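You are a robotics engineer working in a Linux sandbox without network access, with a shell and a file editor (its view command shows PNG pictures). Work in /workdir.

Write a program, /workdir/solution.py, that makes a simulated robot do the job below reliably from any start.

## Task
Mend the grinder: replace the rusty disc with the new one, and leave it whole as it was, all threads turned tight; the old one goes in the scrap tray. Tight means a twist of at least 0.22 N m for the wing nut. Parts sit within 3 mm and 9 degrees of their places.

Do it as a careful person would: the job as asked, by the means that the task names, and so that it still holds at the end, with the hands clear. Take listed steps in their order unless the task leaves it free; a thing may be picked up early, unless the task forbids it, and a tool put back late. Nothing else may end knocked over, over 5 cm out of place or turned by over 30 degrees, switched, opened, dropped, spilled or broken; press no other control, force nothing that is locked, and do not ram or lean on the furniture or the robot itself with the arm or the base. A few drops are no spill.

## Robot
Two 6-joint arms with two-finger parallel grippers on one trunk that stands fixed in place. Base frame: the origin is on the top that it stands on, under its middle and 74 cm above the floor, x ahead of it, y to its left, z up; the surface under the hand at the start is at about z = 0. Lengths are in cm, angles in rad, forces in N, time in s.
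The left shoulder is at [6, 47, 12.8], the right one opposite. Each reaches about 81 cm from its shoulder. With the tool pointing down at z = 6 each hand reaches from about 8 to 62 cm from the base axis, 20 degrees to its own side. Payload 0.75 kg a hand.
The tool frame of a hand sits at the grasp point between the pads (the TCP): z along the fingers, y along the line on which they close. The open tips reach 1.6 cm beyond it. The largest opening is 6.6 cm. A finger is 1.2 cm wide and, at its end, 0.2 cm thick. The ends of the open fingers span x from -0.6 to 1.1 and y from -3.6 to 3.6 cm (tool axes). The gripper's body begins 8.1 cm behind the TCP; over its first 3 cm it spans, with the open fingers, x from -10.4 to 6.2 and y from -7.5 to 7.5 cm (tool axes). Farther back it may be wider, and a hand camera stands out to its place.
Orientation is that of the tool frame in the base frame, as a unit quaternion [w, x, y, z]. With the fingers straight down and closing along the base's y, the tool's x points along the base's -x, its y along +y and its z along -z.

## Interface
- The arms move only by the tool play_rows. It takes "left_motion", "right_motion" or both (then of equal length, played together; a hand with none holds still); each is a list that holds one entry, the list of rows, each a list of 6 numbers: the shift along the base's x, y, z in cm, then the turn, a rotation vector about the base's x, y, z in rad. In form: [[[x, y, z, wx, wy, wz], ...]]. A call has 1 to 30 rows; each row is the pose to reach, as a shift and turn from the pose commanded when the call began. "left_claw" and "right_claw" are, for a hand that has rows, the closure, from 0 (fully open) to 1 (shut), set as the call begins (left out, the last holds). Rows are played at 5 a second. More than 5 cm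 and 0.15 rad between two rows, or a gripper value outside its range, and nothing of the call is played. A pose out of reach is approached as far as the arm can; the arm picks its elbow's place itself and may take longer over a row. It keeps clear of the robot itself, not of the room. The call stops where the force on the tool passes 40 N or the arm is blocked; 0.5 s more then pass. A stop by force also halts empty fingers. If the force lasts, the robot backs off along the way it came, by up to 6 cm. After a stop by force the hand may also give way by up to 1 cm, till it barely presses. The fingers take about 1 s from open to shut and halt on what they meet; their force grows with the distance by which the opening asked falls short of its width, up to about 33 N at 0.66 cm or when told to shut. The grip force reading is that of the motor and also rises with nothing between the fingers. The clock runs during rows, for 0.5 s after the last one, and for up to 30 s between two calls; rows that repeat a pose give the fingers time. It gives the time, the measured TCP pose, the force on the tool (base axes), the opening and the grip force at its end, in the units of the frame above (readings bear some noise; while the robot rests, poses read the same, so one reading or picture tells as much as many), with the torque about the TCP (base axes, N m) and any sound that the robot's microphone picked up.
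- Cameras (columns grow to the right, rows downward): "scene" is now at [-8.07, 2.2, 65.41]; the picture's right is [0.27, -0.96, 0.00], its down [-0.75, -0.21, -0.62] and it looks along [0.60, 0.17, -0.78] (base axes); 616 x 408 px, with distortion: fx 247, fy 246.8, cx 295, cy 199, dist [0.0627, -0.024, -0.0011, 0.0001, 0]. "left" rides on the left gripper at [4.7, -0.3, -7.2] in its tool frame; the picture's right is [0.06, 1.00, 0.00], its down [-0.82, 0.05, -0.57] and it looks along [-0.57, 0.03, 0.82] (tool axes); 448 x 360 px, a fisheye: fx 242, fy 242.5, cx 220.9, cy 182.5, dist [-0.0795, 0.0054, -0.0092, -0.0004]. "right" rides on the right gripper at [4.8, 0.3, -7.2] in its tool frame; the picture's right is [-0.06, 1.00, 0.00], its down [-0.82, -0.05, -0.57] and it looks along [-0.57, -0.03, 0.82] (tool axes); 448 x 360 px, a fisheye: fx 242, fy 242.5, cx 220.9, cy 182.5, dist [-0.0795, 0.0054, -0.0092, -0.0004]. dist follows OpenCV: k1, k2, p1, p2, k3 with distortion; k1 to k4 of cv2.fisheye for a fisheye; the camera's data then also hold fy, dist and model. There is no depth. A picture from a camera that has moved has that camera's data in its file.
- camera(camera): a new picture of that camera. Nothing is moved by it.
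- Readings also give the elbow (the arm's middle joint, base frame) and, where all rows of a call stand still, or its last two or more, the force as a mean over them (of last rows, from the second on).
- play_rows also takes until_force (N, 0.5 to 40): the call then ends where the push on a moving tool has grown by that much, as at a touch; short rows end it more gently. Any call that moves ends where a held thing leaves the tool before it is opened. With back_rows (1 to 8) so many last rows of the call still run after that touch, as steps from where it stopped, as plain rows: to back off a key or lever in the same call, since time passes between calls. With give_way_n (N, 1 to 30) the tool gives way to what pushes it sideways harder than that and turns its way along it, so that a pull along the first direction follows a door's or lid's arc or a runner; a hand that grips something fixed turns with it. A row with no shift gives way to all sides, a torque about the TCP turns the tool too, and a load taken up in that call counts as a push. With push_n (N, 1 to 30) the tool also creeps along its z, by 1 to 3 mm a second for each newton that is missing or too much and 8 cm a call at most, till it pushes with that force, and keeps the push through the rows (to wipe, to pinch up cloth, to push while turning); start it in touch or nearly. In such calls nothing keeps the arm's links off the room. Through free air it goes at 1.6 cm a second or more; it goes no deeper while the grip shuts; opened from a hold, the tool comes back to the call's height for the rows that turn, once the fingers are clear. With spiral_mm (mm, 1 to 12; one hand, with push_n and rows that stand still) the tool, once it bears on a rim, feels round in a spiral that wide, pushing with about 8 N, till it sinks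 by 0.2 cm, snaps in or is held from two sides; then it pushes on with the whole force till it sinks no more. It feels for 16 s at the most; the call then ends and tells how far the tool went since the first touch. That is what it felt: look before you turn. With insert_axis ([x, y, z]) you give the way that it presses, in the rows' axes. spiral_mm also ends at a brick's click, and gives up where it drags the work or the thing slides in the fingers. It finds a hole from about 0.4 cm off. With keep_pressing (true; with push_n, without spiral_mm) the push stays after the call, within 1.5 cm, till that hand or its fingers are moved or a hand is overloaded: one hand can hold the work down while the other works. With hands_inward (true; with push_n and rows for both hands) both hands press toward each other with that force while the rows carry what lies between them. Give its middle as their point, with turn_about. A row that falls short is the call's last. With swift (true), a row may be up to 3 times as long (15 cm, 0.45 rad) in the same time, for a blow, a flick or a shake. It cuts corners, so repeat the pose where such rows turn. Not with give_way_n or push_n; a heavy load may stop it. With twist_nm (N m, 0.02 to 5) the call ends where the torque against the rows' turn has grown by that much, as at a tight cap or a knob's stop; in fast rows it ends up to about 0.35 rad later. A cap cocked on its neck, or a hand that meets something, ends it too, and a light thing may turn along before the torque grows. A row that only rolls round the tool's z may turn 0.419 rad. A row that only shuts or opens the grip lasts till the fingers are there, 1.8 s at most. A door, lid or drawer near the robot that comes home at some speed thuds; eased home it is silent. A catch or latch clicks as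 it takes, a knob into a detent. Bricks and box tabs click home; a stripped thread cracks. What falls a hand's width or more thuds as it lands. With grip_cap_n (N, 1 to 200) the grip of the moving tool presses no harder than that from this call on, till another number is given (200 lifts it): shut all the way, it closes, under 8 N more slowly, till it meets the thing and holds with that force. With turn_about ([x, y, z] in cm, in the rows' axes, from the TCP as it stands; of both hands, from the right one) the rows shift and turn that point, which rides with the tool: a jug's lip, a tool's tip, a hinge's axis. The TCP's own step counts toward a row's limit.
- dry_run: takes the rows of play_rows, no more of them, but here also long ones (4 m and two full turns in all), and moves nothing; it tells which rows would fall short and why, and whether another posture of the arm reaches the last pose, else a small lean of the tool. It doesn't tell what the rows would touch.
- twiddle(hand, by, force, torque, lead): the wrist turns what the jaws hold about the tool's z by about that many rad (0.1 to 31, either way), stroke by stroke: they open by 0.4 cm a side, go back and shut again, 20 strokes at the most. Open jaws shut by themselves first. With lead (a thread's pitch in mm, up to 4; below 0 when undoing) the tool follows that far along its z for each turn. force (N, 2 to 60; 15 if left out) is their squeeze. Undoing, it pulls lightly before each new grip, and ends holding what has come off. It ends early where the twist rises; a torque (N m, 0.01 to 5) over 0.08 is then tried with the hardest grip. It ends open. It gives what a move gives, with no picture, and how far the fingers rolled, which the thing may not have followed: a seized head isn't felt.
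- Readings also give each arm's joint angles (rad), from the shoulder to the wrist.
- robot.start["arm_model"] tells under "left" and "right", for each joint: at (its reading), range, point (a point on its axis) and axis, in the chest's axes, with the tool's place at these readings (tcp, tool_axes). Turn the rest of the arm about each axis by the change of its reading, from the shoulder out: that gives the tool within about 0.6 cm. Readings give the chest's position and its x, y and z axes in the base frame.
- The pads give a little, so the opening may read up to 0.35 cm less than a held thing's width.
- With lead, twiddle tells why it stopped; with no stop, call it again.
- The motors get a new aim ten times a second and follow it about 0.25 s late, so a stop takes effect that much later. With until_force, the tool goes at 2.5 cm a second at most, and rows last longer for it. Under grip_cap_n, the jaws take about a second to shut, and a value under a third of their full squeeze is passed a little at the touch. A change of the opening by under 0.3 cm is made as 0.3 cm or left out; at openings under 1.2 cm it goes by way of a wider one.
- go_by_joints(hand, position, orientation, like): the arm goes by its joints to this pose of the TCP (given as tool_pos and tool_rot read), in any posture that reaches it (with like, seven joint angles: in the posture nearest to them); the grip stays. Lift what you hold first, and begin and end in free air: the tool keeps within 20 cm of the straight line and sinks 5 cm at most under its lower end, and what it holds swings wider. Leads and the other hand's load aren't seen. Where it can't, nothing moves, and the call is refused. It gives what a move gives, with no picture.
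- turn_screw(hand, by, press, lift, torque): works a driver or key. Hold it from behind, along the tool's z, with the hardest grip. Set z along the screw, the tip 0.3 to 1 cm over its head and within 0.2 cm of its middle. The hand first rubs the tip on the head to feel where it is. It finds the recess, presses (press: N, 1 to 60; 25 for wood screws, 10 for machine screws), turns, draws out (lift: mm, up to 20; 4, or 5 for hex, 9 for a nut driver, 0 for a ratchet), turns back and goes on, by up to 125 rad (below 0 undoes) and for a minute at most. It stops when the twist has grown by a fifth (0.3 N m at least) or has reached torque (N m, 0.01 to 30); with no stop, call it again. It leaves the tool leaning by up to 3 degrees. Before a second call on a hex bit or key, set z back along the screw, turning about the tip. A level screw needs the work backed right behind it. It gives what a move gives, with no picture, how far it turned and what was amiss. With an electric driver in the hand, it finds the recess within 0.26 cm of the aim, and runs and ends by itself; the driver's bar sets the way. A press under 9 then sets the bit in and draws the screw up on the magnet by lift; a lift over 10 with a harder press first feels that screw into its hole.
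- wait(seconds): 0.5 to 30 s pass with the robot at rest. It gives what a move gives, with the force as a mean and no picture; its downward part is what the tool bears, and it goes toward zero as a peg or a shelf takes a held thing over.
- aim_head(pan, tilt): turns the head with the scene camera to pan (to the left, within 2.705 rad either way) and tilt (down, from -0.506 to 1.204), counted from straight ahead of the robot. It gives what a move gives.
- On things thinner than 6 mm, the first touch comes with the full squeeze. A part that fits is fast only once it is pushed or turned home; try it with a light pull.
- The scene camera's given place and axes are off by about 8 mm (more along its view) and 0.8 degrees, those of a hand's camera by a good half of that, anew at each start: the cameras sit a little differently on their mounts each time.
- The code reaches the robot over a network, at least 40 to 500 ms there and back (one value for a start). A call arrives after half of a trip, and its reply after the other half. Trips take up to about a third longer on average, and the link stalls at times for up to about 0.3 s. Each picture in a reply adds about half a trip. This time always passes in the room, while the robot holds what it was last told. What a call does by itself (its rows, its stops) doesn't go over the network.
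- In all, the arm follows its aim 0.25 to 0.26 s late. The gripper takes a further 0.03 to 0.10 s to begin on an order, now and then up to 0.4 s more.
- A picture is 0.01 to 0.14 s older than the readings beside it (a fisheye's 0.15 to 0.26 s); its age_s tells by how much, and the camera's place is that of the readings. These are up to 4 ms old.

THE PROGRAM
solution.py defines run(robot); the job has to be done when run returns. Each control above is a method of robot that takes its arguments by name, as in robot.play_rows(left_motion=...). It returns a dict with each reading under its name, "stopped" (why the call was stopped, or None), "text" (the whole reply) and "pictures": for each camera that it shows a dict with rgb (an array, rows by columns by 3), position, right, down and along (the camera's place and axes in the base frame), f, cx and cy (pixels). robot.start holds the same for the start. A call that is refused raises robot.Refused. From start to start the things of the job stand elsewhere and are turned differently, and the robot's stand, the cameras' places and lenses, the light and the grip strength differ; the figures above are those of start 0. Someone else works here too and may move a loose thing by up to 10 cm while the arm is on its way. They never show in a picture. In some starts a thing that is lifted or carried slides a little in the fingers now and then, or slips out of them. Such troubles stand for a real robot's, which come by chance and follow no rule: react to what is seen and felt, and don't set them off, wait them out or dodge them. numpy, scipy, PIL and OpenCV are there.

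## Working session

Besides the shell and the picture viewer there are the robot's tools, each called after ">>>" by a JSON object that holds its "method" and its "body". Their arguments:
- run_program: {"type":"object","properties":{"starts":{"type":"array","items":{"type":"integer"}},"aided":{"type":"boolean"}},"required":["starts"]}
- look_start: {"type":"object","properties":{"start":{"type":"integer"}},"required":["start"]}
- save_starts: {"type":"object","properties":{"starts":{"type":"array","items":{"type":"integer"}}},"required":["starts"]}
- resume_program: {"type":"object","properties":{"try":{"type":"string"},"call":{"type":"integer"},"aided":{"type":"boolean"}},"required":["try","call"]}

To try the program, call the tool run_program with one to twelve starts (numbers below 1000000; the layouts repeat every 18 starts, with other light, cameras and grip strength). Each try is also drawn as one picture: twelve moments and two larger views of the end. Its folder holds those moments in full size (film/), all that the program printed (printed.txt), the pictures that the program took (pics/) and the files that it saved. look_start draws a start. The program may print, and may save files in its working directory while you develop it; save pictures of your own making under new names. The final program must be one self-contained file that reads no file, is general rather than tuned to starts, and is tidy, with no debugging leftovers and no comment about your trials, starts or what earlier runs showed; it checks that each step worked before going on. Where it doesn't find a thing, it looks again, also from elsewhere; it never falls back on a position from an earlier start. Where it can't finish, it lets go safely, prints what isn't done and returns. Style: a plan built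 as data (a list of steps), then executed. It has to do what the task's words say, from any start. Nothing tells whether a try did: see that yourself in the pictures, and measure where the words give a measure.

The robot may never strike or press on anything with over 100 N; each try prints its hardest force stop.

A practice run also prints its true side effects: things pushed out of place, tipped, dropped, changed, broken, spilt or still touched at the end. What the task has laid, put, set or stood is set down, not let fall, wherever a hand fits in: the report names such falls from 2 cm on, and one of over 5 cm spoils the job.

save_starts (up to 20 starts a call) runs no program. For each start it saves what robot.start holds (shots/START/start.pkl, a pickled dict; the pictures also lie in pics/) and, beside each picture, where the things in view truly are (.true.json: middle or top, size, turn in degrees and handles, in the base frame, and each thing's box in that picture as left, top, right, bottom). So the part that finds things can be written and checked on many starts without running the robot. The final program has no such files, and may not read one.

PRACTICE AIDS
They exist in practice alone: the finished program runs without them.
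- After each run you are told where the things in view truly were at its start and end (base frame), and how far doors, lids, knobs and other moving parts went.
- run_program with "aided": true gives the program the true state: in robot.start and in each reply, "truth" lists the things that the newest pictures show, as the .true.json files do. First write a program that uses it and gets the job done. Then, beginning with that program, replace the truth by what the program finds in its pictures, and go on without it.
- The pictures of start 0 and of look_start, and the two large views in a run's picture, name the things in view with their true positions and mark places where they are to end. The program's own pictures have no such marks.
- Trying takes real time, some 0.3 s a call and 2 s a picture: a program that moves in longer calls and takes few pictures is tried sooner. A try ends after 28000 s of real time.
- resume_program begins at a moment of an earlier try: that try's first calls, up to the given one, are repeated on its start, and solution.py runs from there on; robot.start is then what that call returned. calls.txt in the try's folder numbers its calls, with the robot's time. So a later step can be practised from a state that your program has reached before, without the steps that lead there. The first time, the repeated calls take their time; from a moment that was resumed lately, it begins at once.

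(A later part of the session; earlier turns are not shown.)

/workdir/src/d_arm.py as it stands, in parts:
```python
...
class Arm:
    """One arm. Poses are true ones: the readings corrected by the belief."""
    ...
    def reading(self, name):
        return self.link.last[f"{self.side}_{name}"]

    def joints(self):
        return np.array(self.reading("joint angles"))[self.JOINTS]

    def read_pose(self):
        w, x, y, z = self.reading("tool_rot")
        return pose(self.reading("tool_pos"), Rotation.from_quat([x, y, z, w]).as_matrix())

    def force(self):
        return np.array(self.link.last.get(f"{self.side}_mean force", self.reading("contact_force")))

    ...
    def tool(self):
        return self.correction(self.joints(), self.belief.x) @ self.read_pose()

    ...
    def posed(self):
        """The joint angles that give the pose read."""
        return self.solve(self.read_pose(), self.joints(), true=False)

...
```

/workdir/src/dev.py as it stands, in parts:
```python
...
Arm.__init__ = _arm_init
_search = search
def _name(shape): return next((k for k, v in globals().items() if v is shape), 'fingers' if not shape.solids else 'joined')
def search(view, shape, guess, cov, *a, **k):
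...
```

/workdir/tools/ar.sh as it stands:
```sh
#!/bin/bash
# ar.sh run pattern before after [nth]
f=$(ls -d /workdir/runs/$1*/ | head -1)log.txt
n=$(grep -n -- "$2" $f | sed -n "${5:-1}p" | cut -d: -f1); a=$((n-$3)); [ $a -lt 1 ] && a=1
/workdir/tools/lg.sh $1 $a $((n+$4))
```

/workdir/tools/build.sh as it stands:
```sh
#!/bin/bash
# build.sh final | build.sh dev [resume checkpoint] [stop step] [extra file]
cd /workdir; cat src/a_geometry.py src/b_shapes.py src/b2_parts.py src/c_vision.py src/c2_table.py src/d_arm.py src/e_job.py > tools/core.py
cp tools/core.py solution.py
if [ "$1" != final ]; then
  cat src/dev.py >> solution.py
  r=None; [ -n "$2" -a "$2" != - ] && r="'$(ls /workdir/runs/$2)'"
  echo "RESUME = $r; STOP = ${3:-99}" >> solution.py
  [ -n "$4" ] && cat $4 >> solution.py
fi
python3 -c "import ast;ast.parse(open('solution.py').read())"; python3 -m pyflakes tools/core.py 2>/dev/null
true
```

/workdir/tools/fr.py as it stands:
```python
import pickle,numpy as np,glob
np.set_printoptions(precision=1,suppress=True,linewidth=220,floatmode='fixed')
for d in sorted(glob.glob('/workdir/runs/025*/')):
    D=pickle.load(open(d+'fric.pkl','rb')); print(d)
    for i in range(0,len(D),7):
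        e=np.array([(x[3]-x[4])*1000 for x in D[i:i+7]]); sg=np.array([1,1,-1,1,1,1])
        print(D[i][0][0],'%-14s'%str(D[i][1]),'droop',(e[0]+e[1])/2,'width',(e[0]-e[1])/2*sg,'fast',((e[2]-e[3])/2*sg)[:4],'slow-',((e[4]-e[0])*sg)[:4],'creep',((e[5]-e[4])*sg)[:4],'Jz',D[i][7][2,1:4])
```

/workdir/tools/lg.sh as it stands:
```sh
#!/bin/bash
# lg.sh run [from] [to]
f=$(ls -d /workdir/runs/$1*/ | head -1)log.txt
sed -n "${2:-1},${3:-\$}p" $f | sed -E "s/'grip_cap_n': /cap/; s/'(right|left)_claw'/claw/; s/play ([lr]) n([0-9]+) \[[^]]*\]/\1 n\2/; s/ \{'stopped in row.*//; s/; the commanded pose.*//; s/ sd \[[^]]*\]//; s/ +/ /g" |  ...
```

```bash
cd /workdir && python3 - <<'E'
s=open('src/dev.py').read()
s=s.replace("_search = search\n","""_play = Arm.play
def _arm_play(self, path, claw=None, **o):
    before = self.told.copy(); r = _play(self, path, claw, **o)
    _EV.append(dict(kind='play', n=_STATE['n'], side=self.side, before=before, path=np.array(path), told=self.told.copy(), posed=self.posed(), joints=self.joints(), read=self.read_pose(), tool=self.tool(), droop=self.droop.copy(), stopped=r['stopped'], force=self.force(), torque=self.reading('ft_torque'), opening=self.reading('opening'), truth=r.get('truth')))
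    return r
Arm.play = _arm_play
_search = search
""",1)
open('src/dev.py','w').write(s)
E
tools/build.sh dev && python3 tools/fr.py | head -30
```

```text
/workdir/runs/025_start0/
l (22.8, -1, 25) droop [  0.5 -35.2  45.1  -2.7 -36.2   5.1] width [  2.5   6.0 -12.4   1.8  -6.5  -3.3] fast [ -0.9  -6.1 -23.4   1.0] slow- [  1.1 -28.8 -53.2   0.5] creep [ 0.0  8.8 16.8 -0.8] Jz [-51.1 -26.6   0.6]
l (22.8, 6, 24)  droop [ -4.8 -13.0   8.8   6.3 -19.9  -0.9] width [ 3.1 13.3  9.6  3.2  5.9  1.7] fast [ 1.7 12.4  7.7  0.2] slow- [ 0.4  1.1 -1.0  1.8] creep [-0.4 -1.1 -2.3 -0.0] Jz [-44.7 -29.5   0.7]
l (12, 20, 24)   droop [ -2.4  -2.8   9.5  -3.3 -20.3   3.9] width [ 2.0  9.6  9.1  1.3  3.4 -1.3] fast [2.7 8.2 9.4 2.4] slow- [2.9 0.1 0.6 3.6] creep [-0.0 -0.1 -1.8 -0.4] Jz [-28.0 -29.7   0.9]
l (12, 20, 9)    droop [ -1.6  10.4  -3.5   2.1 -18.4   1.9] width [3.7 7.5 7.6 4.8 3.5 3.6] fast [ 4.4 10.0 10.9  2.6] slow- [ 0.7 -1.4 -2.1 -4.4] creep [-0.8 -1.3 -2.5 -0.0] Jz [-28.2 -25.7   0.6]
l (22, 30, 9)    droop [  1.5  11.9   0.4  -2.1 -24.1   5.1] width [2.4 6.1 8.3 3.6 5.0 0.5] fast [3.5 7.0 7.3 2.0] slow- [ 4.5 -0.0 -0.8 -1.2] creep [-0.5 -1.0 -2.8  0.0] Jz [-24.3 -25.8   0.6]
l (34, 22, 9)    droop [  2.1   0.9  -2.9  -1.7 -17.5   8.4] width [ 4.0 12.2  9.1  1.5  4.6  2.7] fast [1.6 7.8 4.3 3.4] slow- [-3.5 -1.3 -0.7 -1.7] creep [-0.0 -1.0 -2.1  0.0] Jz [-38.3 -26.3   0.6]
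r (22.8, -1, 25) droop [  0.5 -53.8  80.5  -2.5 -54.9   2.2] width [  1.9  -4.7 -33.7   1.4 -19.3  -2.0] fast [ -2.0 -10.8 -44.5   0.4] slow- [ -0.0  24.9 100.8   2.1] creep [ -1.2 -13.7 -76.2   0.1] Jz [-51.2 -26.6   0.6]
r (22.8, 6, 24)  droop [ -2.5 -12.5   9.1   3.4 -21.0  -0.1] width [ 1.8 11.3  7.1  2.6  1.5  3.8] fast [-0.0 12.8  7.4  4.5] slow- [ 2.1 -2.9 -4.6 -4.5] creep [ 0.2  0.8  0.2 -1.0] Jz [-44.7 -29.5   0.7]
r (12, 20, 24)   droop [ -4.6  -1.3  10.1   1.2 -20.3  -0.3] width [ 0.6  6.8  6.7  1.5  2.8 -1.6] fast [2.6 6.6 6.1 2.8] slow- [-1.0 -1.1 -0.3 -1.2] creep [-0.2 -1.0 -2.3 -0.0] Jz [-28.1 -29.7   0.9]
r (12, 20, 9)    droop [ -4.7   8.8   1.0   0.1 -26.2  -2.1] width [3.8 7.7 8.8 0.5 6.9 5.7] fast [ 1.4  8.3 10.2  4.6] slow- [0.7 2.2 1.4 4.0] creep [ 0.3  0.3 -1.2 -0.4] Jz [-28.1 -25.7   0.6]
r (22, 30, 9)    droop [  0.1  11.5   3.3   0.7 -29.7   3.3] width [ 0.5  5.9  7.5  4.5  3.5 -3.0] fast [2.3 7.0 9.2 2.9] slow- [ 4.2  5.0  4.6 -4.1] creep [-0.2 -1.5 -2.8  0.0] Jz [-24.3 -25.8   0.7]
r (34, 22, 9)    droop [  1.6  -0.0  -0.9   0.2 -20.7   6.0] width [ 1.1 11.1  8.6  1.6  2.2 -1.2] fast [ 0.7 11.2  8.5  3.9] slow- [ 0.6  1.5  3.1 -1.7] creep [ 0.5 -0.4 -1.3 -1.5] Jz [-38.4 -26.4   0.6]
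/workdir/runs/025_start1/
l (22.8, -1, 25) droop [  1.6 -61.1  89.9  -3.6 -62.8   5.1] width [  2.0   4.8 -14.9   1.4  -2.3  -3.5] fast [ 0.2 14.5 13.8  2.7] slow- [ 2.6 -3.8 31.2 -3.8] creep [-0.3 -2.1 -5.9 -0.1] Jz [-51.2 -26.5   0.6]
l (22.8, 6, 24)  droop [ -4.1 -13.4   8.6   8.4 -19.5   2.9] width [ 0.9 14.5 10.0  4.0  6.8  3.9] fast [-0.2 12.3  3.0  2.0] slow- [ 0.6 -2.6 -4.5 -3.5] creep [-0.2 -1.2 -2.2 -0.0] Jz [-44.8 -29.5   0.7]
l (12, 20, 24)   droop [ -2.6  -2.3   9.1  -0.9 -18.9   4.8] width [ 1.3  7.9  6.1  3.3  2.6 -0.0] fast [0.3 7.4 5.7 5.7] slow- [ 0.8 -1.5 -1.4  0.4] creep [-0.1 -0.7 -1.6 -0.0] Jz [-28.1 -29.7   1.0]
l (12, 20, 9)    droop [ -1.3  12.6  -2.2  -2.9 -21.3   7.2] width [-0.6  8.6  9.5  6.6  6.7 -2.6] fast [3.1 5.5 5.5 3.6] slow- [ 4.9 -1.5 -3.7 -1.1] creep [-0.3 -0.7 -1.9  0.0] Jz [-28.2 -25.6   0.6]
l (22, 30, 9)    droop [  8.1  16.0  -1.4  -2.9 -22.5  15.5] width [3.5 7.2 7.7 2.9 7.1 1.9] fast [3.9 4.9 7.2 4.8] slow- [-5.6  1.8  1.9  4.6] creep [-1.7 -1.4 -2.4 -0.0] Jz [-24.3 -25.9   0.7]
l (34, 22, 9)    droop [  3.6   1.8  -5.2  -5.7 -16.7  12.2] width [ 2.0 12.5  7.9  4.9  4.5 -0.0] fast [ 1.1 11.1  8.1  7.3] slow- [-3.6  3.7  4.7  4.2] creep [-0.4 -1.0 -2.1 -0.0] Jz [-38.4 -26.4   0.6]
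r (22.8, -1, 25) droop [ -0.2 -48.8  46.6  -2.5 -36.4   4.2] width [ 1.5  7.2 14.0 -0.3  8.4  0.2] fast [-0.9 23.0 23.8  1.7] slow- [   3.9  -38.1 -121.7   -1.3] creep [-0.2 -4.5 -8.9 -0.1] Jz [-51.1 -26.5   0.6]
r (22.8, 6, 24)  droop [ -1.1 -17.7  16.7   3.4 -23.6   2.6] width [0.8 9.9 4.4 2.1 1.3 1.8] fast [-1.4 12.0  7.9  1.7] slow- [-0.8  6.9  9.7  1.7] creep [-0.2 -1.3 -3.0 -0.0] Jz [-44.7 -29.5   0.8]
r (12, 20, 24)   droop [ -2.9  -4.9  10.7  -0.4 -19.1   1.0] width [-0.0  7.7  6.6  2.6  1.0  0.7] fast [4.6 6.9 8.8 2.1] slow- [ 5.9  0.9  2.2 -0.2] creep [-0.3  0.3 -1.4 -0.4] Jz [-28.2 -29.6   0.9]
r (12, 20, 9)    droop [ -2.5   7.3   1.7   0.7 -24.5   2.5] width [2.9 6.8 9.1 0.8 7.0 1.7] fast [3.7 9.5 9.3 4.4] slow- [-0.3  1.1 -1.1  2.2] creep [-0.3 -0.7 -2.6  0.0] Jz [-28.1 -25.5   0.6]
r (22, 30, 9)    droop [  4.4  11.6   1.6  -0.6 -24.8  11.1] width [2.0 6.4 8.2 2.3 5.9 2.6] fast [2.8 6.1 7.4 2.1] slow- [-2.7 -2.4 -1.4  1.2] creep [ 0.9 -0.2 -2.1 -1.4] Jz [-24.3 -25.9   0.6]
r (34, 22, 9)    droop [  0.9   0.8  -2.2  -0.3 -16.6   9.4] width [ 0.2  9.9  8.1  2.5  3.6 -2.5] fast [ 2.7  9.1  8.0 -0.6] slow- [ 2.1  2.8  3.6 -1.5] creep [-0.0  0.5 -0.5 -0.1] Jz [-38.3 -26.4   0.6]
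/workdir/runs/025_start2/
l (22.8, -1, 25) droop [  0.2 -42.3  57.5  -2.0 -42.7   1.2] width [  2.2  -0.1 -23.9   0.6 -13.7  -0.2] fast [-2.0 16.5 10.1  5.7] slow- [-1.2  8.6 22.7  2.3] creep [-0.2  3.5  7.9  0.1] Jz [-51.2 -26.6   0.6]
l (22.8, 6, 24)  droop [ -3.6 -14.4  11.2   6.5 -22.1   1.3] width [ 1.4 10.6  3.5  2.4  0.6  2.6] fast [-0.5 11.2  4.8  2.8] slow- [1.9 0.0 0.4 0.1] creep [-0.2 -1.3 -2.6 -0.0] Jz [-44.7 -29.5   0.7]
l (12, 20, 24)   droop [ -4.2  -1.3   7.7   0.8 -19.0  -0.3] width [2.5 7.4 7.4 1.4 2.8 1.3] fast [0.1 7.6 7.6 4.2] slow- [-0.9  4.1  2.3  3.2] creep [-0.3 -1.3 -2.6 -0.0] Jz [-28.0 -29.7   0.9]
```

>>> {"method": "run_program", "body": {"starts": [6,7,8,9,10,11,12,13,14,15,16,17], "aided": true}}

```text
start 6: the program ran to its end; ended at 1080 s after 529 calls; force stops 0; side effects: none; picture: runs/026_start6/film.png
truly, at the start (base frame, cm): new disc middle [21.1, -28.4, 1.8], turned 31.0 degrees; brass collar middle [22.8, 1.0, 14.7], turned -90.0 degrees; red yoke middle [22.8, 1.0, 16.8], turned -90.0 degrees; wing nut middle [22.8, 7.2, 17.3], turned -90.0 degrees; wing nut middle [22.8, -5.2, 17.3], turned -90.0 degrees; rusty disc middle [22.8, 1.0, 13.2], turned -90.0 degrees; mill scrap top [25.9, 25.3, 0.4], turned -101.0 degrees; masa grinder middle [20.0, 1.0, 8.6], turned -90.0 degrees; scrap tray middle [25.9, 25.3, 1.1], turned -101.0 degrees; spares board middle [27.0, -20.9, 0.5], turned -81.0 degrees; masa grinder leaflet middle [57.1, 39.6, 13.3], turned -92.0 degrees
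truly, at the end (base frame, cm): new disc middle [22.8, 1.0, 13.2], turned 91.0 degrees; brass collar middle [22.8, 0.9, 14.7], turned -90.0 degrees; red yoke middle [22.8, 1.1, 16.8], turned -90.0 degrees; wing nut middle [22.8, 7.2, 17.3], turned 58.0 degrees; wing nut middle [22.8, -5.2, 17.3], turned -158.0 degrees; rusty disc middle [26.1, 25.2, 1.4], turned -1.0 degrees; mill scrap top [25.9, 25.3, 0.4], turned -101.0 degrees; scrap tray middle [25.9, 25.3, 1.1], turned -101.0 degrees; spares board middle [27.0, -20.9, 0.5], turned -81.0 degrees; masa grinder middle [20.0, 1.0, 8.6], turned -90.0 degrees; masa grinder leaflet middle [57.1, 39.6, 13.3], turned -92.0 degrees; pink t-shirt middle [58.6, -37.6, 3.3], its own corners (two of the hem, then the upper outer ends) [[49.3, -39.8, 0.6], [57.9, -41.7, 0.2], [66.4, -44.7, 0.2], [54.7, -28.3, 0.1]], the middle of its top edge [67.5, -34.1, 1.5], 22% lying open
done 1080.3

start 7: the program ran to its end; ended at 587 s after 288 calls; force stops 3, the hardest at 46 N; side effects: none; picture: runs/026_start7/film.png
truly, at the start (base frame, cm): new disc middle [33.4, -32.1, 1.0], turned -132.0 degrees; brass collar middle [22.8, 1.0, 14.7], turned -90.0 degrees; red yoke middle [22.8, 1.0, 16.8], turned -90.0 degrees; wing nut middle [22.8, 7.2, 17.3], turned -90.0 degrees; wing nut middle [22.8, -5.2, 17.3], turned -90.0 degrees; rusty disc middle [22.8, 1.0, 13.2], turned -90.0 degrees; mill scrap top [25.5, 23.8, 0.4], turned -78.0 degrees; masa grinder middle [20.0, 1.0, 8.6], turned -90.0 degrees; spares board middle [26.4, -18.9, 0.5], turned -116.0 degrees; scrap tray middle [25.5, 23.8, 1.1], turned -78.0 degrees; masa grinder leaflet middle [52.7, 39.4, 13.3], turned -91.0 degrees
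truly, at the end (base frame, cm): new disc middle [33.4, -32.1, 1.0], turned -132.0 degrees; brass collar middle [36.2, -12.3, 0.5], turned -175.0 degrees; red yoke middle [28.5, 39.7, 1.5], turned -1.0 degrees; wing nut middle [12.7, 18.1, 1.0], turned -23.0 degrees; wing nut middle [13.3, -17.0, 1.0], turned 167.0 degrees; rusty disc middle [22.8, 1.0, 13.2], turned -90.0 degrees; mill scrap top [25.5, 23.8, 0.4], turned -78.0 degrees; scrap tray middle [25.5, 23.8, 1.1], turned -78.0 degrees; spares board middle [26.4, -18.9, 0.5], turned -116.0 degrees; masa grinder middle [20.0, 1.0, 8.6], turned -90.0 degrees; masa grinder leaflet middle [56.5, 39.0, 13.3], turned -83.0 degrees; pink t-shirt middle [58.6, -37.6, 3.3], its own corners (two of the hem, then the upper outer ends) [[49.3, -39.8, 0.6], [57.9, -41.7, 0.2], [66.4, -44.7, 0.2], [54.7, -28.3, 0.1]], the middle of its top edge [67.5, -34.1, 1.5], 22% lying open
scrap rusty disc: the rusty disc did not come up
scrap rusty disc: the left arm was stopped: stopped in row 7 (left hand): the force on the tool passed its limit at 46 N (the readings are from after the stop); the commanded pose is now the measured one
scrap rusty disc: the left arm was stopped: stopped in row 7 (left hand): the force on the tool passed its limit at 41 N (the readings are from after the stop); the commanded pose is now the measured one
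scrap rusty disc: the left arm was stopped: stopped in row 8 (left hand): the force on the tool passed its limit at 44 N (the readings are from after the stop); the commanded pose is now the measured one
scrap rusty disc: the left hand cannot reach [57.1 28.1 23. ]
FAILED scrap rusty disc

start 8: the program ran to its end; ended at 1042 s after 546 calls; force stops 0; side effects: none; picture: runs/026_start8/film.png
truly, at the start (base frame, cm): new disc middle [29.4, -32.4, 1.9], turned 79.0 degrees; brass collar middle [22.8, 1.0, 14.7], turned -90.0 degrees; red yoke middle [22.8, 1.0, 16.8], turned -90.0 degrees; wing nut middle [22.8, 7.2, 17.3], turned -90.0 degrees; wing nut middle [22.8, -5.2, 17.3], turned -90.0 degrees; rusty disc middle [22.8, 1.0, 13.2], turned -90.0 degrees; mill scrap top [26.4, 29.6, 0.4], turned -69.0 degrees; masa grinder middle [20.0, 1.0, 8.6], turned -90.0 degrees; spares board middle [31.3, -24.7, 0.5], turned -67.0 degrees; scrap tray middle [26.4, 29.6, 1.1], turned -69.0 degrees; masa grinder leaflet middle [53.0, 37.7, 13.3], turned -97.0 degrees
truly, at the end (base frame, cm): new disc middle [23.4, 1.0, 13.2], turned 175.0 degrees; brass collar middle [23.4, 1.0, 14.7], turned -96.0 degrees; red yoke middle [23.4, 1.1, 16.8], turned -96.0 degrees; wing nut middle [24.1, 7.1, 17.3], turned -88.0 degrees; wing nut middle [22.8, -5.2, 17.3], turned -150.0 degrees; rusty disc middle [26.7, 29.4, 1.4], turned 0.0 degrees; mill scrap top [26.4, 29.6, 0.4], turned -69.0 degrees; scrap tray middle [26.4, 29.6, 1.1], turned -69.0 degrees; spares board middle [31.3, -24.7, 0.5], turned -67.0 degrees; masa grinder middle [20.6, 1.3, 8.6], turned -96.0 degrees; masa grinder leaflet middle [53.0, 37.7, 13.3], turned -97.0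 degrees; pink t-shirt middle [58.6, -37.6, 3.3], its own corners (two of the hem, then the upper outer ends) [[49.3, -39.8, 0.6], [57.9, -41.7, 0.2], [66.4, -44.7, 0.2], [54.7, -28.3, 0.1]], the middle of its top edge [67.5, -34.1, 1.5], 22% lying open
screw_on left nut: the left nut did not take the thread
done 1042.0

start 9: the program ran to its end; ended at 1073 s after 584 calls; force stops 0; side effects: none; picture: runs/026_start9/film.png
truly, at the start (base frame, cm): new disc middle [35.0, -28.9, 1.9], turned -103.0 degrees; brass collar middle [22.8, 1.0, 14.7], turned -90.0 degrees; red yoke middle [22.8, 1.0, 16.8], turned -90.0 degrees; wing nut middle [22.8, 7.2, 17.3], turned -90.0 degrees; wing nut middle [22.8, -5.2, 17.3], turned -90.0 degrees; rusty disc middle [22.8, 1.0, 13.2], turned -90.0 degrees; mill scrap top [27.2, 32.2, 0.4], turned -82.0 degrees; masa grinder middle [20.0, 1.0, 8.6], turned -90.0 degrees; spares board middle [29.2, -23.2, 0.5], turned -94.0 degrees; scrap tray middle [27.2, 32.2, 1.1], turned -82.0 degrees; masa grinder leaflet middle [53.8, 39.6, 13.3], turned -93.0 degrees
truly, at the end (base frame, cm): new disc middle [22.9, 1.0, 13.2], turned 0.0 degrees; brass collar middle [23.0, 1.1, 14.7], turned -90.0 degrees; red yoke middle [23.0, 1.0, 16.8], turned -90.0 degrees; wing nut middle [22.9, 7.2, 17.3], turned 71.0 degrees; wing nut middle [22.9, -5.2, 17.3], turned -162.0 degrees; rusty disc middle [27.4, 32.2, 1.4], turned 0.0 degrees; mill scrap top [27.2, 32.2, 0.4], turned -82.0 degrees; scrap tray middle [27.2, 32.2, 1.1], turned -82.0 degrees; spares board middle [29.2, -23.2, 0.5], turned -94.0 degrees; masa grinder middle [20.0, 1.0, 8.6], turned -90.0 degrees; masa grinder leaflet middle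 [53.8, 39.6, 13.3], turned -93.0 degrees; pink t-shirt middle [58.6, -37.6, 3.3], its own corners (two of the hem, then the upper outer ends) [[49.3, -39.8, 0.6], [57.9, -41.7, 0.2], [66.4, -44.7, 0.2], [54.7, -28.3, 0.1]], the middle of its top edge [67.5, -34.1, 1.5], 22% lying open
scrap rusty disc: the rusty disc is not to be seen in the hand
scrap rusty disc: the rusty disc is not to be seen in the hand
scrap rusty disc: the rusty disc is not to be seen in the hand
fit red yoke: the grinder is not where it was
screw_on right nut: the right nut is no longer where it was
done 1073.1

start 10: the program ran to its end; ended at 988 s after 514 calls; force stops 0; side effects: none; picture: runs/026_start10/film.png
truly, at the start (base frame, cm): new disc middle [31.2, -28.2, 1.9], turned 124.0 degrees; brass collar middle [22.8, 1.0, 14.7], turned -90.0 degrees; red yoke middle [22.8, 1.0, 16.8], turned -90.0 degrees; wing nut middle [22.8, 7.2, 17.3], turned -90.0 degrees; wing nut middle [22.8, -5.2, 17.3], turned -90.0 degrees; rusty disc middle [22.8, 1.0, 13.2], turned -90.0 degrees; mill scrap top [25.3, 29.1, 0.4], turned -120.0 degrees; masa grinder middle [20.0, 1.0, 8.6], turned -90.0 degrees; spares board middle [30.5, -21.4, 0.5], turned -107.0 degrees; scrap tray middle [25.3, 29.1, 1.1], turned -120.0 degrees; masa grinder leaflet middle [52.5, 39.6, 13.3], turned -80.0 degrees
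truly, at the end (base frame, cm): new disc middle [22.8, 1.0, 13.2], turned -179.0 degrees; brass collar middle [22.8, 1.1, 14.7], turned -89.0 degrees; red yoke middle [22.9, 0.9, 16.8], turned -90.0 degrees; wing nut middle [22.8, 7.2, 17.3], turned 71.0 degrees; wing nut middle [22.8, -5.2, 17.3], turned -160.0 degrees; rusty disc middle [25.7, 28.9, 1.4], turned 0.0 degrees; mill scrap top [25.3, 29.1, 0.4], turned -120.0 degrees; scrap tray middle [25.3, 29.1, 1.1], turned -120.0 degrees; spares board middle [30.5, -21.4, 0.5], turned -107.0 degrees; masa grinder middle [20.0, 1.0, 8.6], turned -90.0 degrees; masa grinder leaflet middle [52.5, 39.6, 13.3], turned -80.0 degrees; pink t-shirt middle [58.6, -37.6, 3.3], its own corners (two of the hem, then the upper outer ends) [[49.3, -39.8, 0.6], [57.9, -41.7, 0.2], [66.4, -44.7, 0.2], [54.7, -28.3, 0.1]], the middle of its top edge [67.5, -34.1, 1.5], 22% lying open
done 987.5

start 11: the program ran to its end; ended at 1111 s after 566 calls; force stops 0; side effects: none; picture: runs/026_start11/film.png
truly, at the start (base frame, cm): new disc middle [30.7, -32.4, 1.8], turned 4.0 degrees; brass collar middle [22.8, 1.0, 14.7], turned -90.0 degrees; red yoke middle [22.8, 1.0, 16.8], turned -90.0 degrees; wing nut middle [22.8, 7.2, 17.3], turned -90.0 degrees; wing nut middle [22.8, -5.2, 17.3], turned -90.0 degrees; rusty disc middle [22.8, 1.0, 13.2], turned -90.0 degrees; mill scrap top [25.0, 25.6, 0.4], turned -97.0 degrees; masa grinder middle [20.0, 1.0, 8.6], turned -90.0 degrees; scrap tray middle [25.0, 25.6, 1.1], turned -97.0 degrees; spares board middle [25.1, -26.1, 0.5], turned -78.0 degrees; masa grinder leaflet middle [52.9, 38.5, 13.3], turned -106.0 degrees
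truly, at the end (base frame, cm): new disc middle [21.9, -0.2, 13.2], turned 76.0 degrees; brass collar middle [21.9, -0.3, 14.7], turned -128.0 degrees; red yoke middle [21.9, -0.2, 16.8], turned -105.0 degrees; wing nut middle [23.5, 5.8, 17.3], turned 52.0 degrees; wing nut middle [20.4, -6.2, 17.3], turned -162.0 degrees; rusty disc middle [25.2, 25.6, 1.4], turned 1.0 degrees; mill scrap top [25.0, 25.6, 0.4], turned -97.0 degrees; spares board middle [25.1, -26.0, 0.5], turned -78.0 degrees; scrap tray middle [25.0, 25.6, 1.1], turned -97.0 degrees; masa grinder middle [19.2, 0.5, 8.6], turned -105.0 degrees; masa grinder leaflet middle [52.9, 38.5, 13.3], turned -106.0 degrees; pink t-shirt middle [58.6, -37.6, 3.3], its own corners (two of the hem, then the upper outer ends) [[49.3, -39.8, 0.6], [57.9, -41.7, 0.2], [66.4, -44.7, 0.2], [54.7, -28.3, 0.1]], the middle of its top edge [67.5, -34.1, 1.5], 22% lying open
lay_aside brass collar: the right arm was stopped: stopped in row 4 (right hand): the held thing left the tool; the commanded pose is now the measured one
lay_aside brass collar: the right arm was stopped: stopped in row 8 (right hand): the held thing left the tool; the commanded pose is now the measured one
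screw_on right nut: the jaws did not close on the right nut
done 1111.0

start 12: the program ran to its end; ended at 1020 s after 539 calls; force stops 0; side effects: none; picture: runs/026_start12/film.png
truly, at the start (base frame, cm): new disc middle [34.6, -30.8, 1.9], turned 107.0 degrees; brass collar middle [22.8, 1.0, 14.7], turned -90.0 degrees; red yoke middle [22.8, 1.0, 16.8], turned -90.0 degrees; wing nut middle [22.8, 7.2, 17.3], turned -90.0 degrees; wing nut middle [22.8, -5.2, 17.3], turned -90.0 degrees; rusty disc middle [22.8, 1.0, 13.2], turned -90.0 degrees; mill scrap top [27.3, 31.2, 0.4], turned -106.0 degrees; masa grinder middle [20.0, 1.0, 8.6], turned -90.0 degrees; spares board middle [33.4, -26.0, 0.5], turned -119.0 degrees; scrap tray middle [27.3, 31.2, 1.1], turned -106.0 degrees
truly, at the end (base frame, cm): new disc middle [22.8, 1.0, 13.2], turned -179.0 degrees; brass collar middle [22.9, 1.0, 14.7], turned -89.0 degrees; red yoke middle [22.8, 1.1, 16.8], turned -90.0 degrees; wing nut middle [22.8, 7.3, 17.3], turned 69.0 degrees; wing nut middle [22.9, -5.1, 17.3], turned -152.0 degrees; rusty disc middle [27.4, 31.2, 1.4], turned -3.0 degrees; mill scrap top [27.3, 31.2, 0.4], turned -106.0 degrees; scrap tray middle [27.3, 31.2, 1.1], turned -106.0 degrees; spares board middle [33.4, -26.1, 0.5], turned -119.0 degrees; masa grinder middle [20.0, 1.0, 8.6], turned -89.0 degrees; masa grinder leaflet middle [58.0, 39.5, 13.3], turned -89.0 degrees; pink t-shirt middle [58.6, -37.6, 3.3], its own corners (two of the hem, then the upper outer ends) [[49.3, -39.8, 0.6], [57.9, -41.7, 0.2], [66.4, -44.7, 0.2], [54.7, -28.3, 0.1]], the middle of its top edge [67.5, -34.1, 1.5], 22% lying open
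lay_aside left nut: the left arm was stopped: stopped in row 8 (left hand): the held thing left the tool; the commanded pose is now the measured one
done 1020.4

start 13: the program ran to its end; ended at 1074 s after 514 calls; force stops 0; side effects: none; picture: runs/026_start13/film.png
truly, at the start (base frame, cm): new disc middle [20.4, -18.3, 1.0], turned 154.0 degrees; brass collar middle [22.8, 1.0, 14.7], turned -90.0 degrees; red yoke middle [22.8, 1.0, 16.8], turned -90.0 degrees; wing nut middle [22.8, 7.2, 17.3], turned -90.0 degrees; wing nut middle [22.8, -5.2, 17.3], turned -90.0 degrees; rusty disc middle [22.8, 1.0, 13.2], turned -90.0 degrees; mill scrap top [25.6, 31.2, 0.4], turned -104.0 degrees; masa grinder middle [20.0, 1.0, 8.6], turned -90.0 degrees; spares board middle [34.2, -20.4, 0.5], turned -67.0 degrees; scrap tray middle [25.6, 31.2, 1.1], turned -104.0 degrees; masa grinder leaflet middle [53.0, 37.6, 13.3], turned -105.0 degrees
truly, at the end (base frame, cm): new disc middle [22.8, 0.9, 13.2], turned -90.0 degrees; brass collar middle [22.7, 0.9, 14.7], turned -92.0 degrees; red yoke middle [22.9, 0.9, 16.8], turned -90.0 degrees; wing nut middle [22.8, 7.1, 17.3], turned 90.0 degrees; wing nut middle [22.8, -5.3, 17.3], turned -160.0 degrees; rusty disc middle [26.0, 31.2, 1.4], turned 0.0 degrees; mill scrap top [25.6, 31.2, 0.4], turned -104.0 degrees; scrap tray middle [25.6, 31.2, 1.1], turned -104.0 degrees; spares board middle [34.2, -20.4, 0.5], turned -67.0 degrees; masa grinder middle [20.0, 0.9, 8.6], turned -90.0 degrees; masa grinder leaflet middle [53.0, 37.6, 13.3], turned -105.0 degrees; pink t-shirt middle [58.6, -37.6, 3.3], its own corners (two of the hem, then the upper outer ends) [[49.3,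 -39.8, 0.6], [57.9, -41.7, 0.2], [66.4, -44.7, 0.2], [54.7, -28.3, 0.1]], the middle of its top edge [67.5, -34.1, 1.5], 22% lying open
screw_on left nut: the left nut did not take the thread
done 1074.3

start 14: the program ran to its end; ended at 964 s after 499 calls; force stops 0; side effects: none; picture: runs/026_start14/film.png
truly, at the start (base frame, cm): new disc middle [23.6, -18.7, 1.9], turned 42.0 degrees; brass collar middle [22.8, 1.0, 14.7], turned -90.0 degrees; red yoke middle [22.8, 1.0, 16.8], turned -90.0 degrees; wing nut middle [22.8, 7.2, 17.3], turned -90.0 degrees; wing nut middle [22.8, -5.2, 17.3], turned -90.0 degrees; rusty disc middle [22.8, 1.0, 13.2], turned -90.0 degrees; mill scrap top [28.5, 34.0, 0.4], turned -114.0 degrees; masa grinder middle [20.0, 1.0, 8.6], turned -90.0 degrees; spares board middle [30.1, -20.2, 0.5], turned -80.0 degrees; scrap tray middle [28.5, 34.0, 1.1], turned -114.0 degrees; masa grinder leaflet middle [55.8, 38.8, 13.3], turned -94.0 degrees
truly, at the end (base frame, cm): new disc middle [22.9, 1.2, 13.2], turned 91.0 degrees; brass collar middle [23.0, 1.1, 14.7], turned -88.0 degrees; red yoke middle [22.8, 1.1, 16.8], turned -89.0 degrees; wing nut middle [22.8, 7.4, 17.3], turned 64.0 degrees; wing nut middle [23.0, -5.0, 17.3], turned -174.0 degrees; rusty disc middle [28.7, 33.9, 1.4], turned 2.0 degrees; mill scrap top [28.5, 34.0, 0.4], turned -114.0 degrees; scrap tray middle [28.5, 34.0, 1.1], turned -114.0 degrees; spares board middle [30.1, -20.2, 0.5], turned -80.0 degrees; masa grinder middle [20.1, 1.1, 8.6], turned -89.0 degrees; masa grinder leaflet middle [55.8, 38.8, 13.3], turned -94.0 degrees; pink t-shirt middle [58.6, -37.6, 3.3], its own corners (two of the hem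, then the upper outer ends) [[49.3, -39.8, 0.6], [57.9, -41.7, 0.2], [66.4, -44.7, 0.2], [54.7, -28.3, 0.1]], the middle of its top edge [67.5, -34.1, 1.5], 22% lying open
done 963.5

start 15: the program ran to its end; ended at 1080 s after 537 calls; force stops 0; side effects: none; picture: runs/026_start15/film.png
truly, at the start (base frame, cm): new disc middle [28.3, -18.9, 1.9], turned -30.0 degrees; brass collar middle [22.8, 1.0, 14.7], turned -90.0 degrees; red yoke middle [22.8, 1.0, 16.8], turned -90.0 degrees; wing nut middle [22.8, 7.2, 17.3], turned -90.0 degrees; wing nut middle [22.8, -5.2, 17.3], turned -90.0 degrees; rusty disc middle [22.8, 1.0, 13.2], turned -90.0 degrees; mill scrap top [26.7, 28.7, 0.4], turned -83.0 degrees; masa grinder middle [20.0, 1.0, 8.6], turned -90.0 degrees; spares board middle [30.6, -24.4, 0.5], turned -66.0 degrees; scrap tray middle [26.7, 28.7, 1.1], turned -83.0 degrees; masa grinder leaflet middle [53.3, 39.2, 13.3], turned -75.0 degrees
truly, at the end (base frame, cm): new disc middle [22.8, 0.9, 13.2], turned 90.0 degrees; brass collar middle [22.9, 0.9, 14.7], turned -90.0 degrees; red yoke middle [22.8, 0.9, 16.8], turned -90.0 degrees; wing nut middle [22.9, 7.2, 17.3], turned 66.0 degrees; wing nut middle [22.8, -5.2, 17.3], turned -155.0 degrees; rusty disc middle [27.2, 28.5, 1.4], turned 1.0 degrees; mill scrap top [26.7, 28.7, 0.4], turned -83.0 degrees; scrap tray middle [26.7, 28.7, 1.1], turned -83.0 degrees; spares board middle [30.6, -24.4, 0.5], turned -66.0 degrees; masa grinder middle [20.0, 1.0, 8.6], turned -90.0 degrees; masa grinder leaflet middle [53.3, 39.2, 13.3], turned -75.0 degrees; pink t-shirt middle [58.6, -37.6, 3.3], its own corners (two of the hem, then the upper outer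 ends) [[49.3, -39.8, 0.6], [57.9, -41.7, 0.2], [66.4, -44.7, 0.2], [54.7, -28.3, 0.1]], the middle of its top edge [67.5, -34.1, 1.5], 22% lying open
fit red yoke: the grinder is not where it was
done 1079.6

start 16: the program ran to its end; ended at 1175 s after 600 calls; force stops 0; side effects: none; picture: runs/026_start16/film.png
truly, at the start (base frame, cm): new disc middle [24.3, -32.2, 1.7], turned -19.0 degrees; brass collar middle [22.8, 1.0, 14.7], turned -90.0 degrees; red yoke middle [22.8, 1.0, 16.8], turned -90.0 degrees; wing nut middle [22.8, 7.2, 17.3], turned -90.0 degrees; wing nut middle [22.8, -5.2, 17.3], turned -90.0 degrees; rusty disc middle [22.8, 1.0, 13.2], turned -90.0 degrees; mill scrap top [26.4, 20.0, 0.4], turned -93.0 degrees; masa grinder middle [20.0, 1.0, 8.6], turned -90.0 degrees; spares board middle [31.0, -26.4, 0.5], turned -78.0 degrees; scrap tray middle [26.4, 20.0, 1.1], turned -93.0 degrees; pink t-shirt middle [58.6, -37.6, 3.3], its own corners (two of the hem, then the upper outer ends) [[49.3, -39.8, 0.6], [57.9, -41.7, 0.2], [66.4, -44.7, 0.2], [54.7, -28.3, 0.1]], the middle of its top edge [67.5, -34.1, 1.5], 22% lying open; masa grinder leaflet middle [54.6, 38.7, 13.3], turned -92.0 degrees
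truly, at the end (base frame, cm): new disc middle [22.8, 0.9, 13.2], turned 90.0 degrees; brass collar middle [22.7, 1.0, 14.7], turned -90.0 degrees; red yoke middle [22.9, 0.9, 16.8], turned -90.0 degrees; wing nut middle [22.8, 7.2, 17.3], turned 66.0 degrees; wing nut middle [22.8, -5.2, 17.3], turned -158.0 degrees; rusty disc middle [26.3, 20.2, 1.4], turned -3.0 degrees; mill scrap top [26.4, 20.0, 0.4], turned -93.0 degrees; scrap tray middle [26.4, 20.0, 1.1], turned -93.0 degrees; spares board middle [31.0, -26.4, 0.5], turned -78.0 degrees; masa grinder middle [20.0, 1.0, 8.6], turned -90.0 degrees; masa grinder leaflet middle [54.6, 38.7, 13.3], turned -92.0 degrees; pink t-shirt middle [58.6, -37.6, 3.3], its own corners (two of the hem, then the upper outer ends) [[49.3, -39.8, 0.6], [57.9, -41.7, 0.2], [66.4, -44.7, 0.2], [54.7, -28.3, 0.1]], the middle of its top edge [67.5, -34.1, 1.5], 22% lying open
fit new disc: the right arm was stopped: stopped in row 4 (right hand): the held thing left the tool; the commanded pose is now the measured one
fit red yoke: the left arm was stopped: stopped in row 5 (left hand): the held thing left the tool; the commanded pose is now the measured one
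fit red yoke: the grinder is not where it was
fit red yoke: the grinder is not where it was
done 1174.6

start 17: the program ran to its end; ended at 1106 s after 509 calls; force stops 0; side effects: none; picture: runs/026_start17/film.png
truly, at the start (base frame, cm): new disc middle [34.2, -18.8, 1.9], turned -10.0 degrees; brass collar middle [22.8, 1.0, 14.7], turned -90.0 degrees; red yoke middle [22.8, 1.0, 16.8], turned -90.0 degrees; wing nut middle [22.8, 7.2, 17.3], turned -90.0 degrees; wing nut middle [22.8, -5.2, 17.3], turned -90.0 degrees; rusty disc middle [22.8, 1.0, 13.2], turned -90.0 degrees; mill scrap top [29.4, 31.6, 0.4], turned -108.0 degrees; masa grinder middle [20.0, 1.0, 8.6], turned -90.0 degrees; scrap tray middle [29.4, 31.6, 1.1], turned -108.0 degrees; spares board middle [30.5, -20.4, 0.5], turned -59.0 degrees; masa grinder leaflet middle [55.2, 40.7, 13.3], turned -92.0 degrees
truly, at the end (base frame, cm): new disc middle [22.8, 1.0, 13.2], turned 91.0 degrees; brass collar middle [22.8, 1.0, 14.7], turned -90.0 degrees; red yoke middle [22.8, 1.0, 16.8], turned -90.0 degrees; wing nut middle [22.8, 7.2, 17.3], turned -112.0 degrees; wing nut middle [22.8, -5.2, 17.3], turned -161.0 degrees; rusty disc middle [29.7, 31.5, 1.4], turned 1.0 degrees; mill scrap top [29.4, 31.6, 0.4], turned -108.0 degrees; scrap tray middle [29.4, 31.6, 1.1], turned -108.0 degrees; spares board middle [30.5, -20.4, 0.5], turned -59.0 degrees; masa grinder middle [20.0, 1.0, 8.6], turned -90.0 degrees; masa grinder leaflet middle [55.2, 40.7, 13.3], turned -92.0 degrees; pink t-shirt middle [58.6, -37.6, 3.3], its own corners (two of the hem, then the upper outer ends) [[49.3, -39.8, 0.6], [57.9, -41.7, 0.2], [66.4, -44.7, 0.2], [54.7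, -28.3, 0.1]], the middle of its top edge [67.5, -34.1, 1.5], 22% lying open
scrap rusty disc: the rusty disc is not to be seen in the hand
done 1105.5
```

```bash
cd /workdir && W=230 tools/ar.sh 026_start7 '!!!' 32 30 1
```

```text
> let_go brass collar
#217 t432 r n5 -> [36.47 -11.87 1.88] lean 0.5 hd 0 F [0.32 0.45 0.06] Tz -0.02 op 2.57 gf 32.7 
#218 t433 r n1 {cap200, claw: 0.33} -> [36.48 -11.87 1.90] lean 0.5 hd 0 F [-0.35 -0.02 -0.53] Tz 0.0 op 4.37 gf 0.1 
#219 t436 r n8 -> [36.72 -11.61 5.54] lean 1.2 hd 0 F [2.70 2.60 -1.20] Tz -0.01 op 4.37 gf 0.2 
#220 camera right
< let_go [([36.2, -12.3, 0.5], -175.0, 0)] [([20.0, 1.0, 8.6], -90.0, 0)]
 fit COLLAR score 0.85 n 232 strain 0.1 step [-0.11 0.11 0.00 0.02 0.08 -0.48] [36.15 -11.89 -0.04] lean 0.4 hd -88
=== checkpoint after step 7 call 220
>>> scrap rusty disc
> reach_for rusty disc 
> travel 
#221 t439 r n12 -> [36.65 -11.33 23.00] lean 1.2 hd 1 F [4.30 4.60 2.10] Tz 0.04 op 4.37 gf 0.1 
#222 t442 r n14 -> [21.98 -28.02 26.88] lean 1.1 hd -0 F [-1.30 0.60 1.80] Tz 0.01 op 4.37 gf 0.0 
#223 t443 l n1 {cap200, claw: 0.32} -> [22.07 28.05 25.88] lean 0.4 hd 0 F [0.09 0.48 -0.56] Tz -0.04 op 4.5 gf 0.1 
> travel 
#224 t448 l n18 -> [22.41 0.59 22.88] lean 1.3 hd -89 F [-0.50 0.90 -0.10] Tz 0.03 op 4.5 gf 0.0 
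#225 t450 l n8 -> [22.53 0.75 17.43] lean 0.3 hd -89 F [2.40 -6.50 1.90] Tz 0.01 op 4.5 gf 0.1 
#226 camera left
 fit joined score 0.54 n 1180 strain 0.1 step [-0.03 0.02 0.03 -0.03 0.04 -0.18] [22.50 1.23 -0.02] lean 0.1 hd 1
#227 t452 l n6 -> [22.60 0.96 16.22] lean 0.4 hd -89 F [1.70 -3.70 0.10] Tz 0.03 op 4.5 gf 0.0 
#228 t454 l n5 -> [22.62 1.07 16.22] lean 0.1 hd -89 F [0.40 -0.90 -0.20] Tz -0.02 op 4.5 gf 0.0 
#229 t455 l n5 -> [22.50 0.87 16.14] lean 0.5 hd -89 F [1.20 -3.70 0.80] Tz 0.0 op 4.5 gf 0.1 
#230 camera left
 fit joined score 0.55 n 1265 strain 0.7 step [-0.04 -0.06 0.01 -0.08 0.05 0.01] [22.49 1.16 -0.05] lean 0.1 hd 1
#231 t458 l n7 -> [22.41 1.23 14.70] lean 0.4 hd -89 F [0.00 -1.10 -1.30] Tz -0.03 op 4.5 gf 0.2 
#232 t459 l n5 -> [22.48 1.05 14.61] lean 0.3 hd -89 F [-1.00 2.40 -1.60] Tz -0.03 op 4.5 gf 0.1 
#233 t461 l n5 -> [22.49 0.82 14.93] lean 0.2 hd -89 F [0.20 -2.50 -0.20] Tz 0.04 op 4.5 gf 0.1 
#234 t463 l n5 -> [22.54 0.82 14.91] lean 0.3 hd -89 F [2.10 -4.80 1.20] Tz 0.0 op 4.5 gf 0.1 
#235 t464 l n5 -> [22.51 0.97 14.72] lean 0.0 hd -89 F [1.00 -1.90 -0.10] Tz 0.03 op 4.5 gf 0.1 
> take rusty disc 
#236 t466 l n1 {cap30, claw: 1.0} -> [22.51 0.98 14.72] lean 0.0 hd -89 F [0.86 -2.34 -0.02] Tz 0.01 op 2.72 gf 32.7 
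#237 t468 l n14 {'until_force': 18} -> [22.57 1.01 17.49] lean 0.5 hd -89 F [-1.70 4.30 -1.40] Tz 0.02 op 0.0 gf 23.1 stopped in row 9 (left hand): the held thing left the tool
!!! scrap rusty disc: the rusty disc did not come up
> recover 
#238 t469 l n1 {cap30, claw: 1.0} -> [22.63 0.95 17.48] lean 0.4 hd -89 F [1.31 -2.77 0.89] Tz -0.02 op 0.0 gf 22.7 
#239 t471 l n5 -> [22.66 0.68 17.59] lean 0.9 hd -89 F [2.53 -7.60 1.70] Tz 0.0 op 0.0 gf 23.4 
#240 t472 l n1 {cap200, claw: 0.24} -> [22.65 0.69 17.68] lean 1.4 hd -89 F [1.63 -5.27 0.22] Tz 0.05 op 4.97 gf 0.0 
#241 t475 l n11 -> [22.65 0.47 22.00] lean 3.3 hd -89 F [1.20 -4.70 1.80] Tz 0.03 op 4.97 gf 0.1 
> pick_up rusty disc
> find rusty disc
> travel 
#242 t477 l n6 -> [22.73 0.26 23.26] lean 4.3 hd -89 F [-2.30 3.50 -4.00] Tz 0.01 op 4.97 gf 0.1 
#243 t481 l n18 -> [21.99 28.07 26.69] lean 1.4 hd -0 F [-1.00 0.80 -2.60] Tz 0.02 op 4.97 gf 0.1 
> travel 
#244 t485 r n17 -> [22.79 1.12 21.60] lean 1.3 hd -0 F [2.10 4.70 2.00] Tz 0.0 op 4.37 gf 0.1 
#245 t487 r n6 -> [22.69 0.91 20.49] lean 0.5 hd -0 F [3.90 9.90 3.40] Tz 0.0 op 4.37 gf 0.1 
#246 camera right
 best DISC score 0.19 n 370 strain 4.4 step [-0.67 -0.55 -0.31 -7.77 -1.45 5.46] [22.07 1.61 -0.31] lean 7.9 hd -84
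#247 camera scene
 fit joined score 0.65 n 467 strain 4.5 step [-1.06 -0.68 -0.79 -0.28 0.84 -0.88] [21.47 0.51 -0.85] lean 0.9 hd -0
> travel 
#248 t490 r n7 -> [22.65 0.81 23.85] lean 0.1 hd 0 F [-3.70 -7.40 -4.40] Tz 0.01 op 4.37 gf 0.2 
#249 t494 r n17 -> [21.84 -27.79 26.92] lean 2.0 hd -0 F [1.10 1.80 2.80] Tz 0.02 op 4.37 gf 0.1 
> travel 
#250 t498 l n17 -> [51.65 29.64 21.98] lean 0.7 hd 0 F [0.90 -0.80 -1.20] Tz -0.04 op 4.97 gf 0.1 
#251 t501 l n11 -> [51.28 28.47 15.76] lean 4.4 hd 3 F [-2.80 1.60 4.30] Tz 0.0 op 4.97 gf 0.1 stopped in row 7 (left hand): the force on the tool passed its limit at 46 N (the readings are from after the stop)
!!! scrap rusty disc: the left arm was stopped: stopped in row 7 (left hand): the force on the tool passed its limit at 46 N (the readings are from after the stop)
> recover 
#252 t502 l n5 -> [51.26 28.31 15.84] lean 4.6 hd 3 F [4.23 -1.41 1.43] Tz 0.01 op 4.97 gf 0.2 
#253 t503 l n1 {cap200, claw: 0.24} -> [51.24 28.29 15.85] lean 4.6 hd 3 F [3.30 -1.62 -0.38] Tz 0.02 op 4.97 gf 0.0 
#254 t506 l n11 -> [51.24 28.16 19.94] lean 5.1 hd 3 F [2.30 -0.30 1.20] Tz -0.01 op 4.97 gf 0.0 
> pick_up rusty disc
> find rusty disc
```

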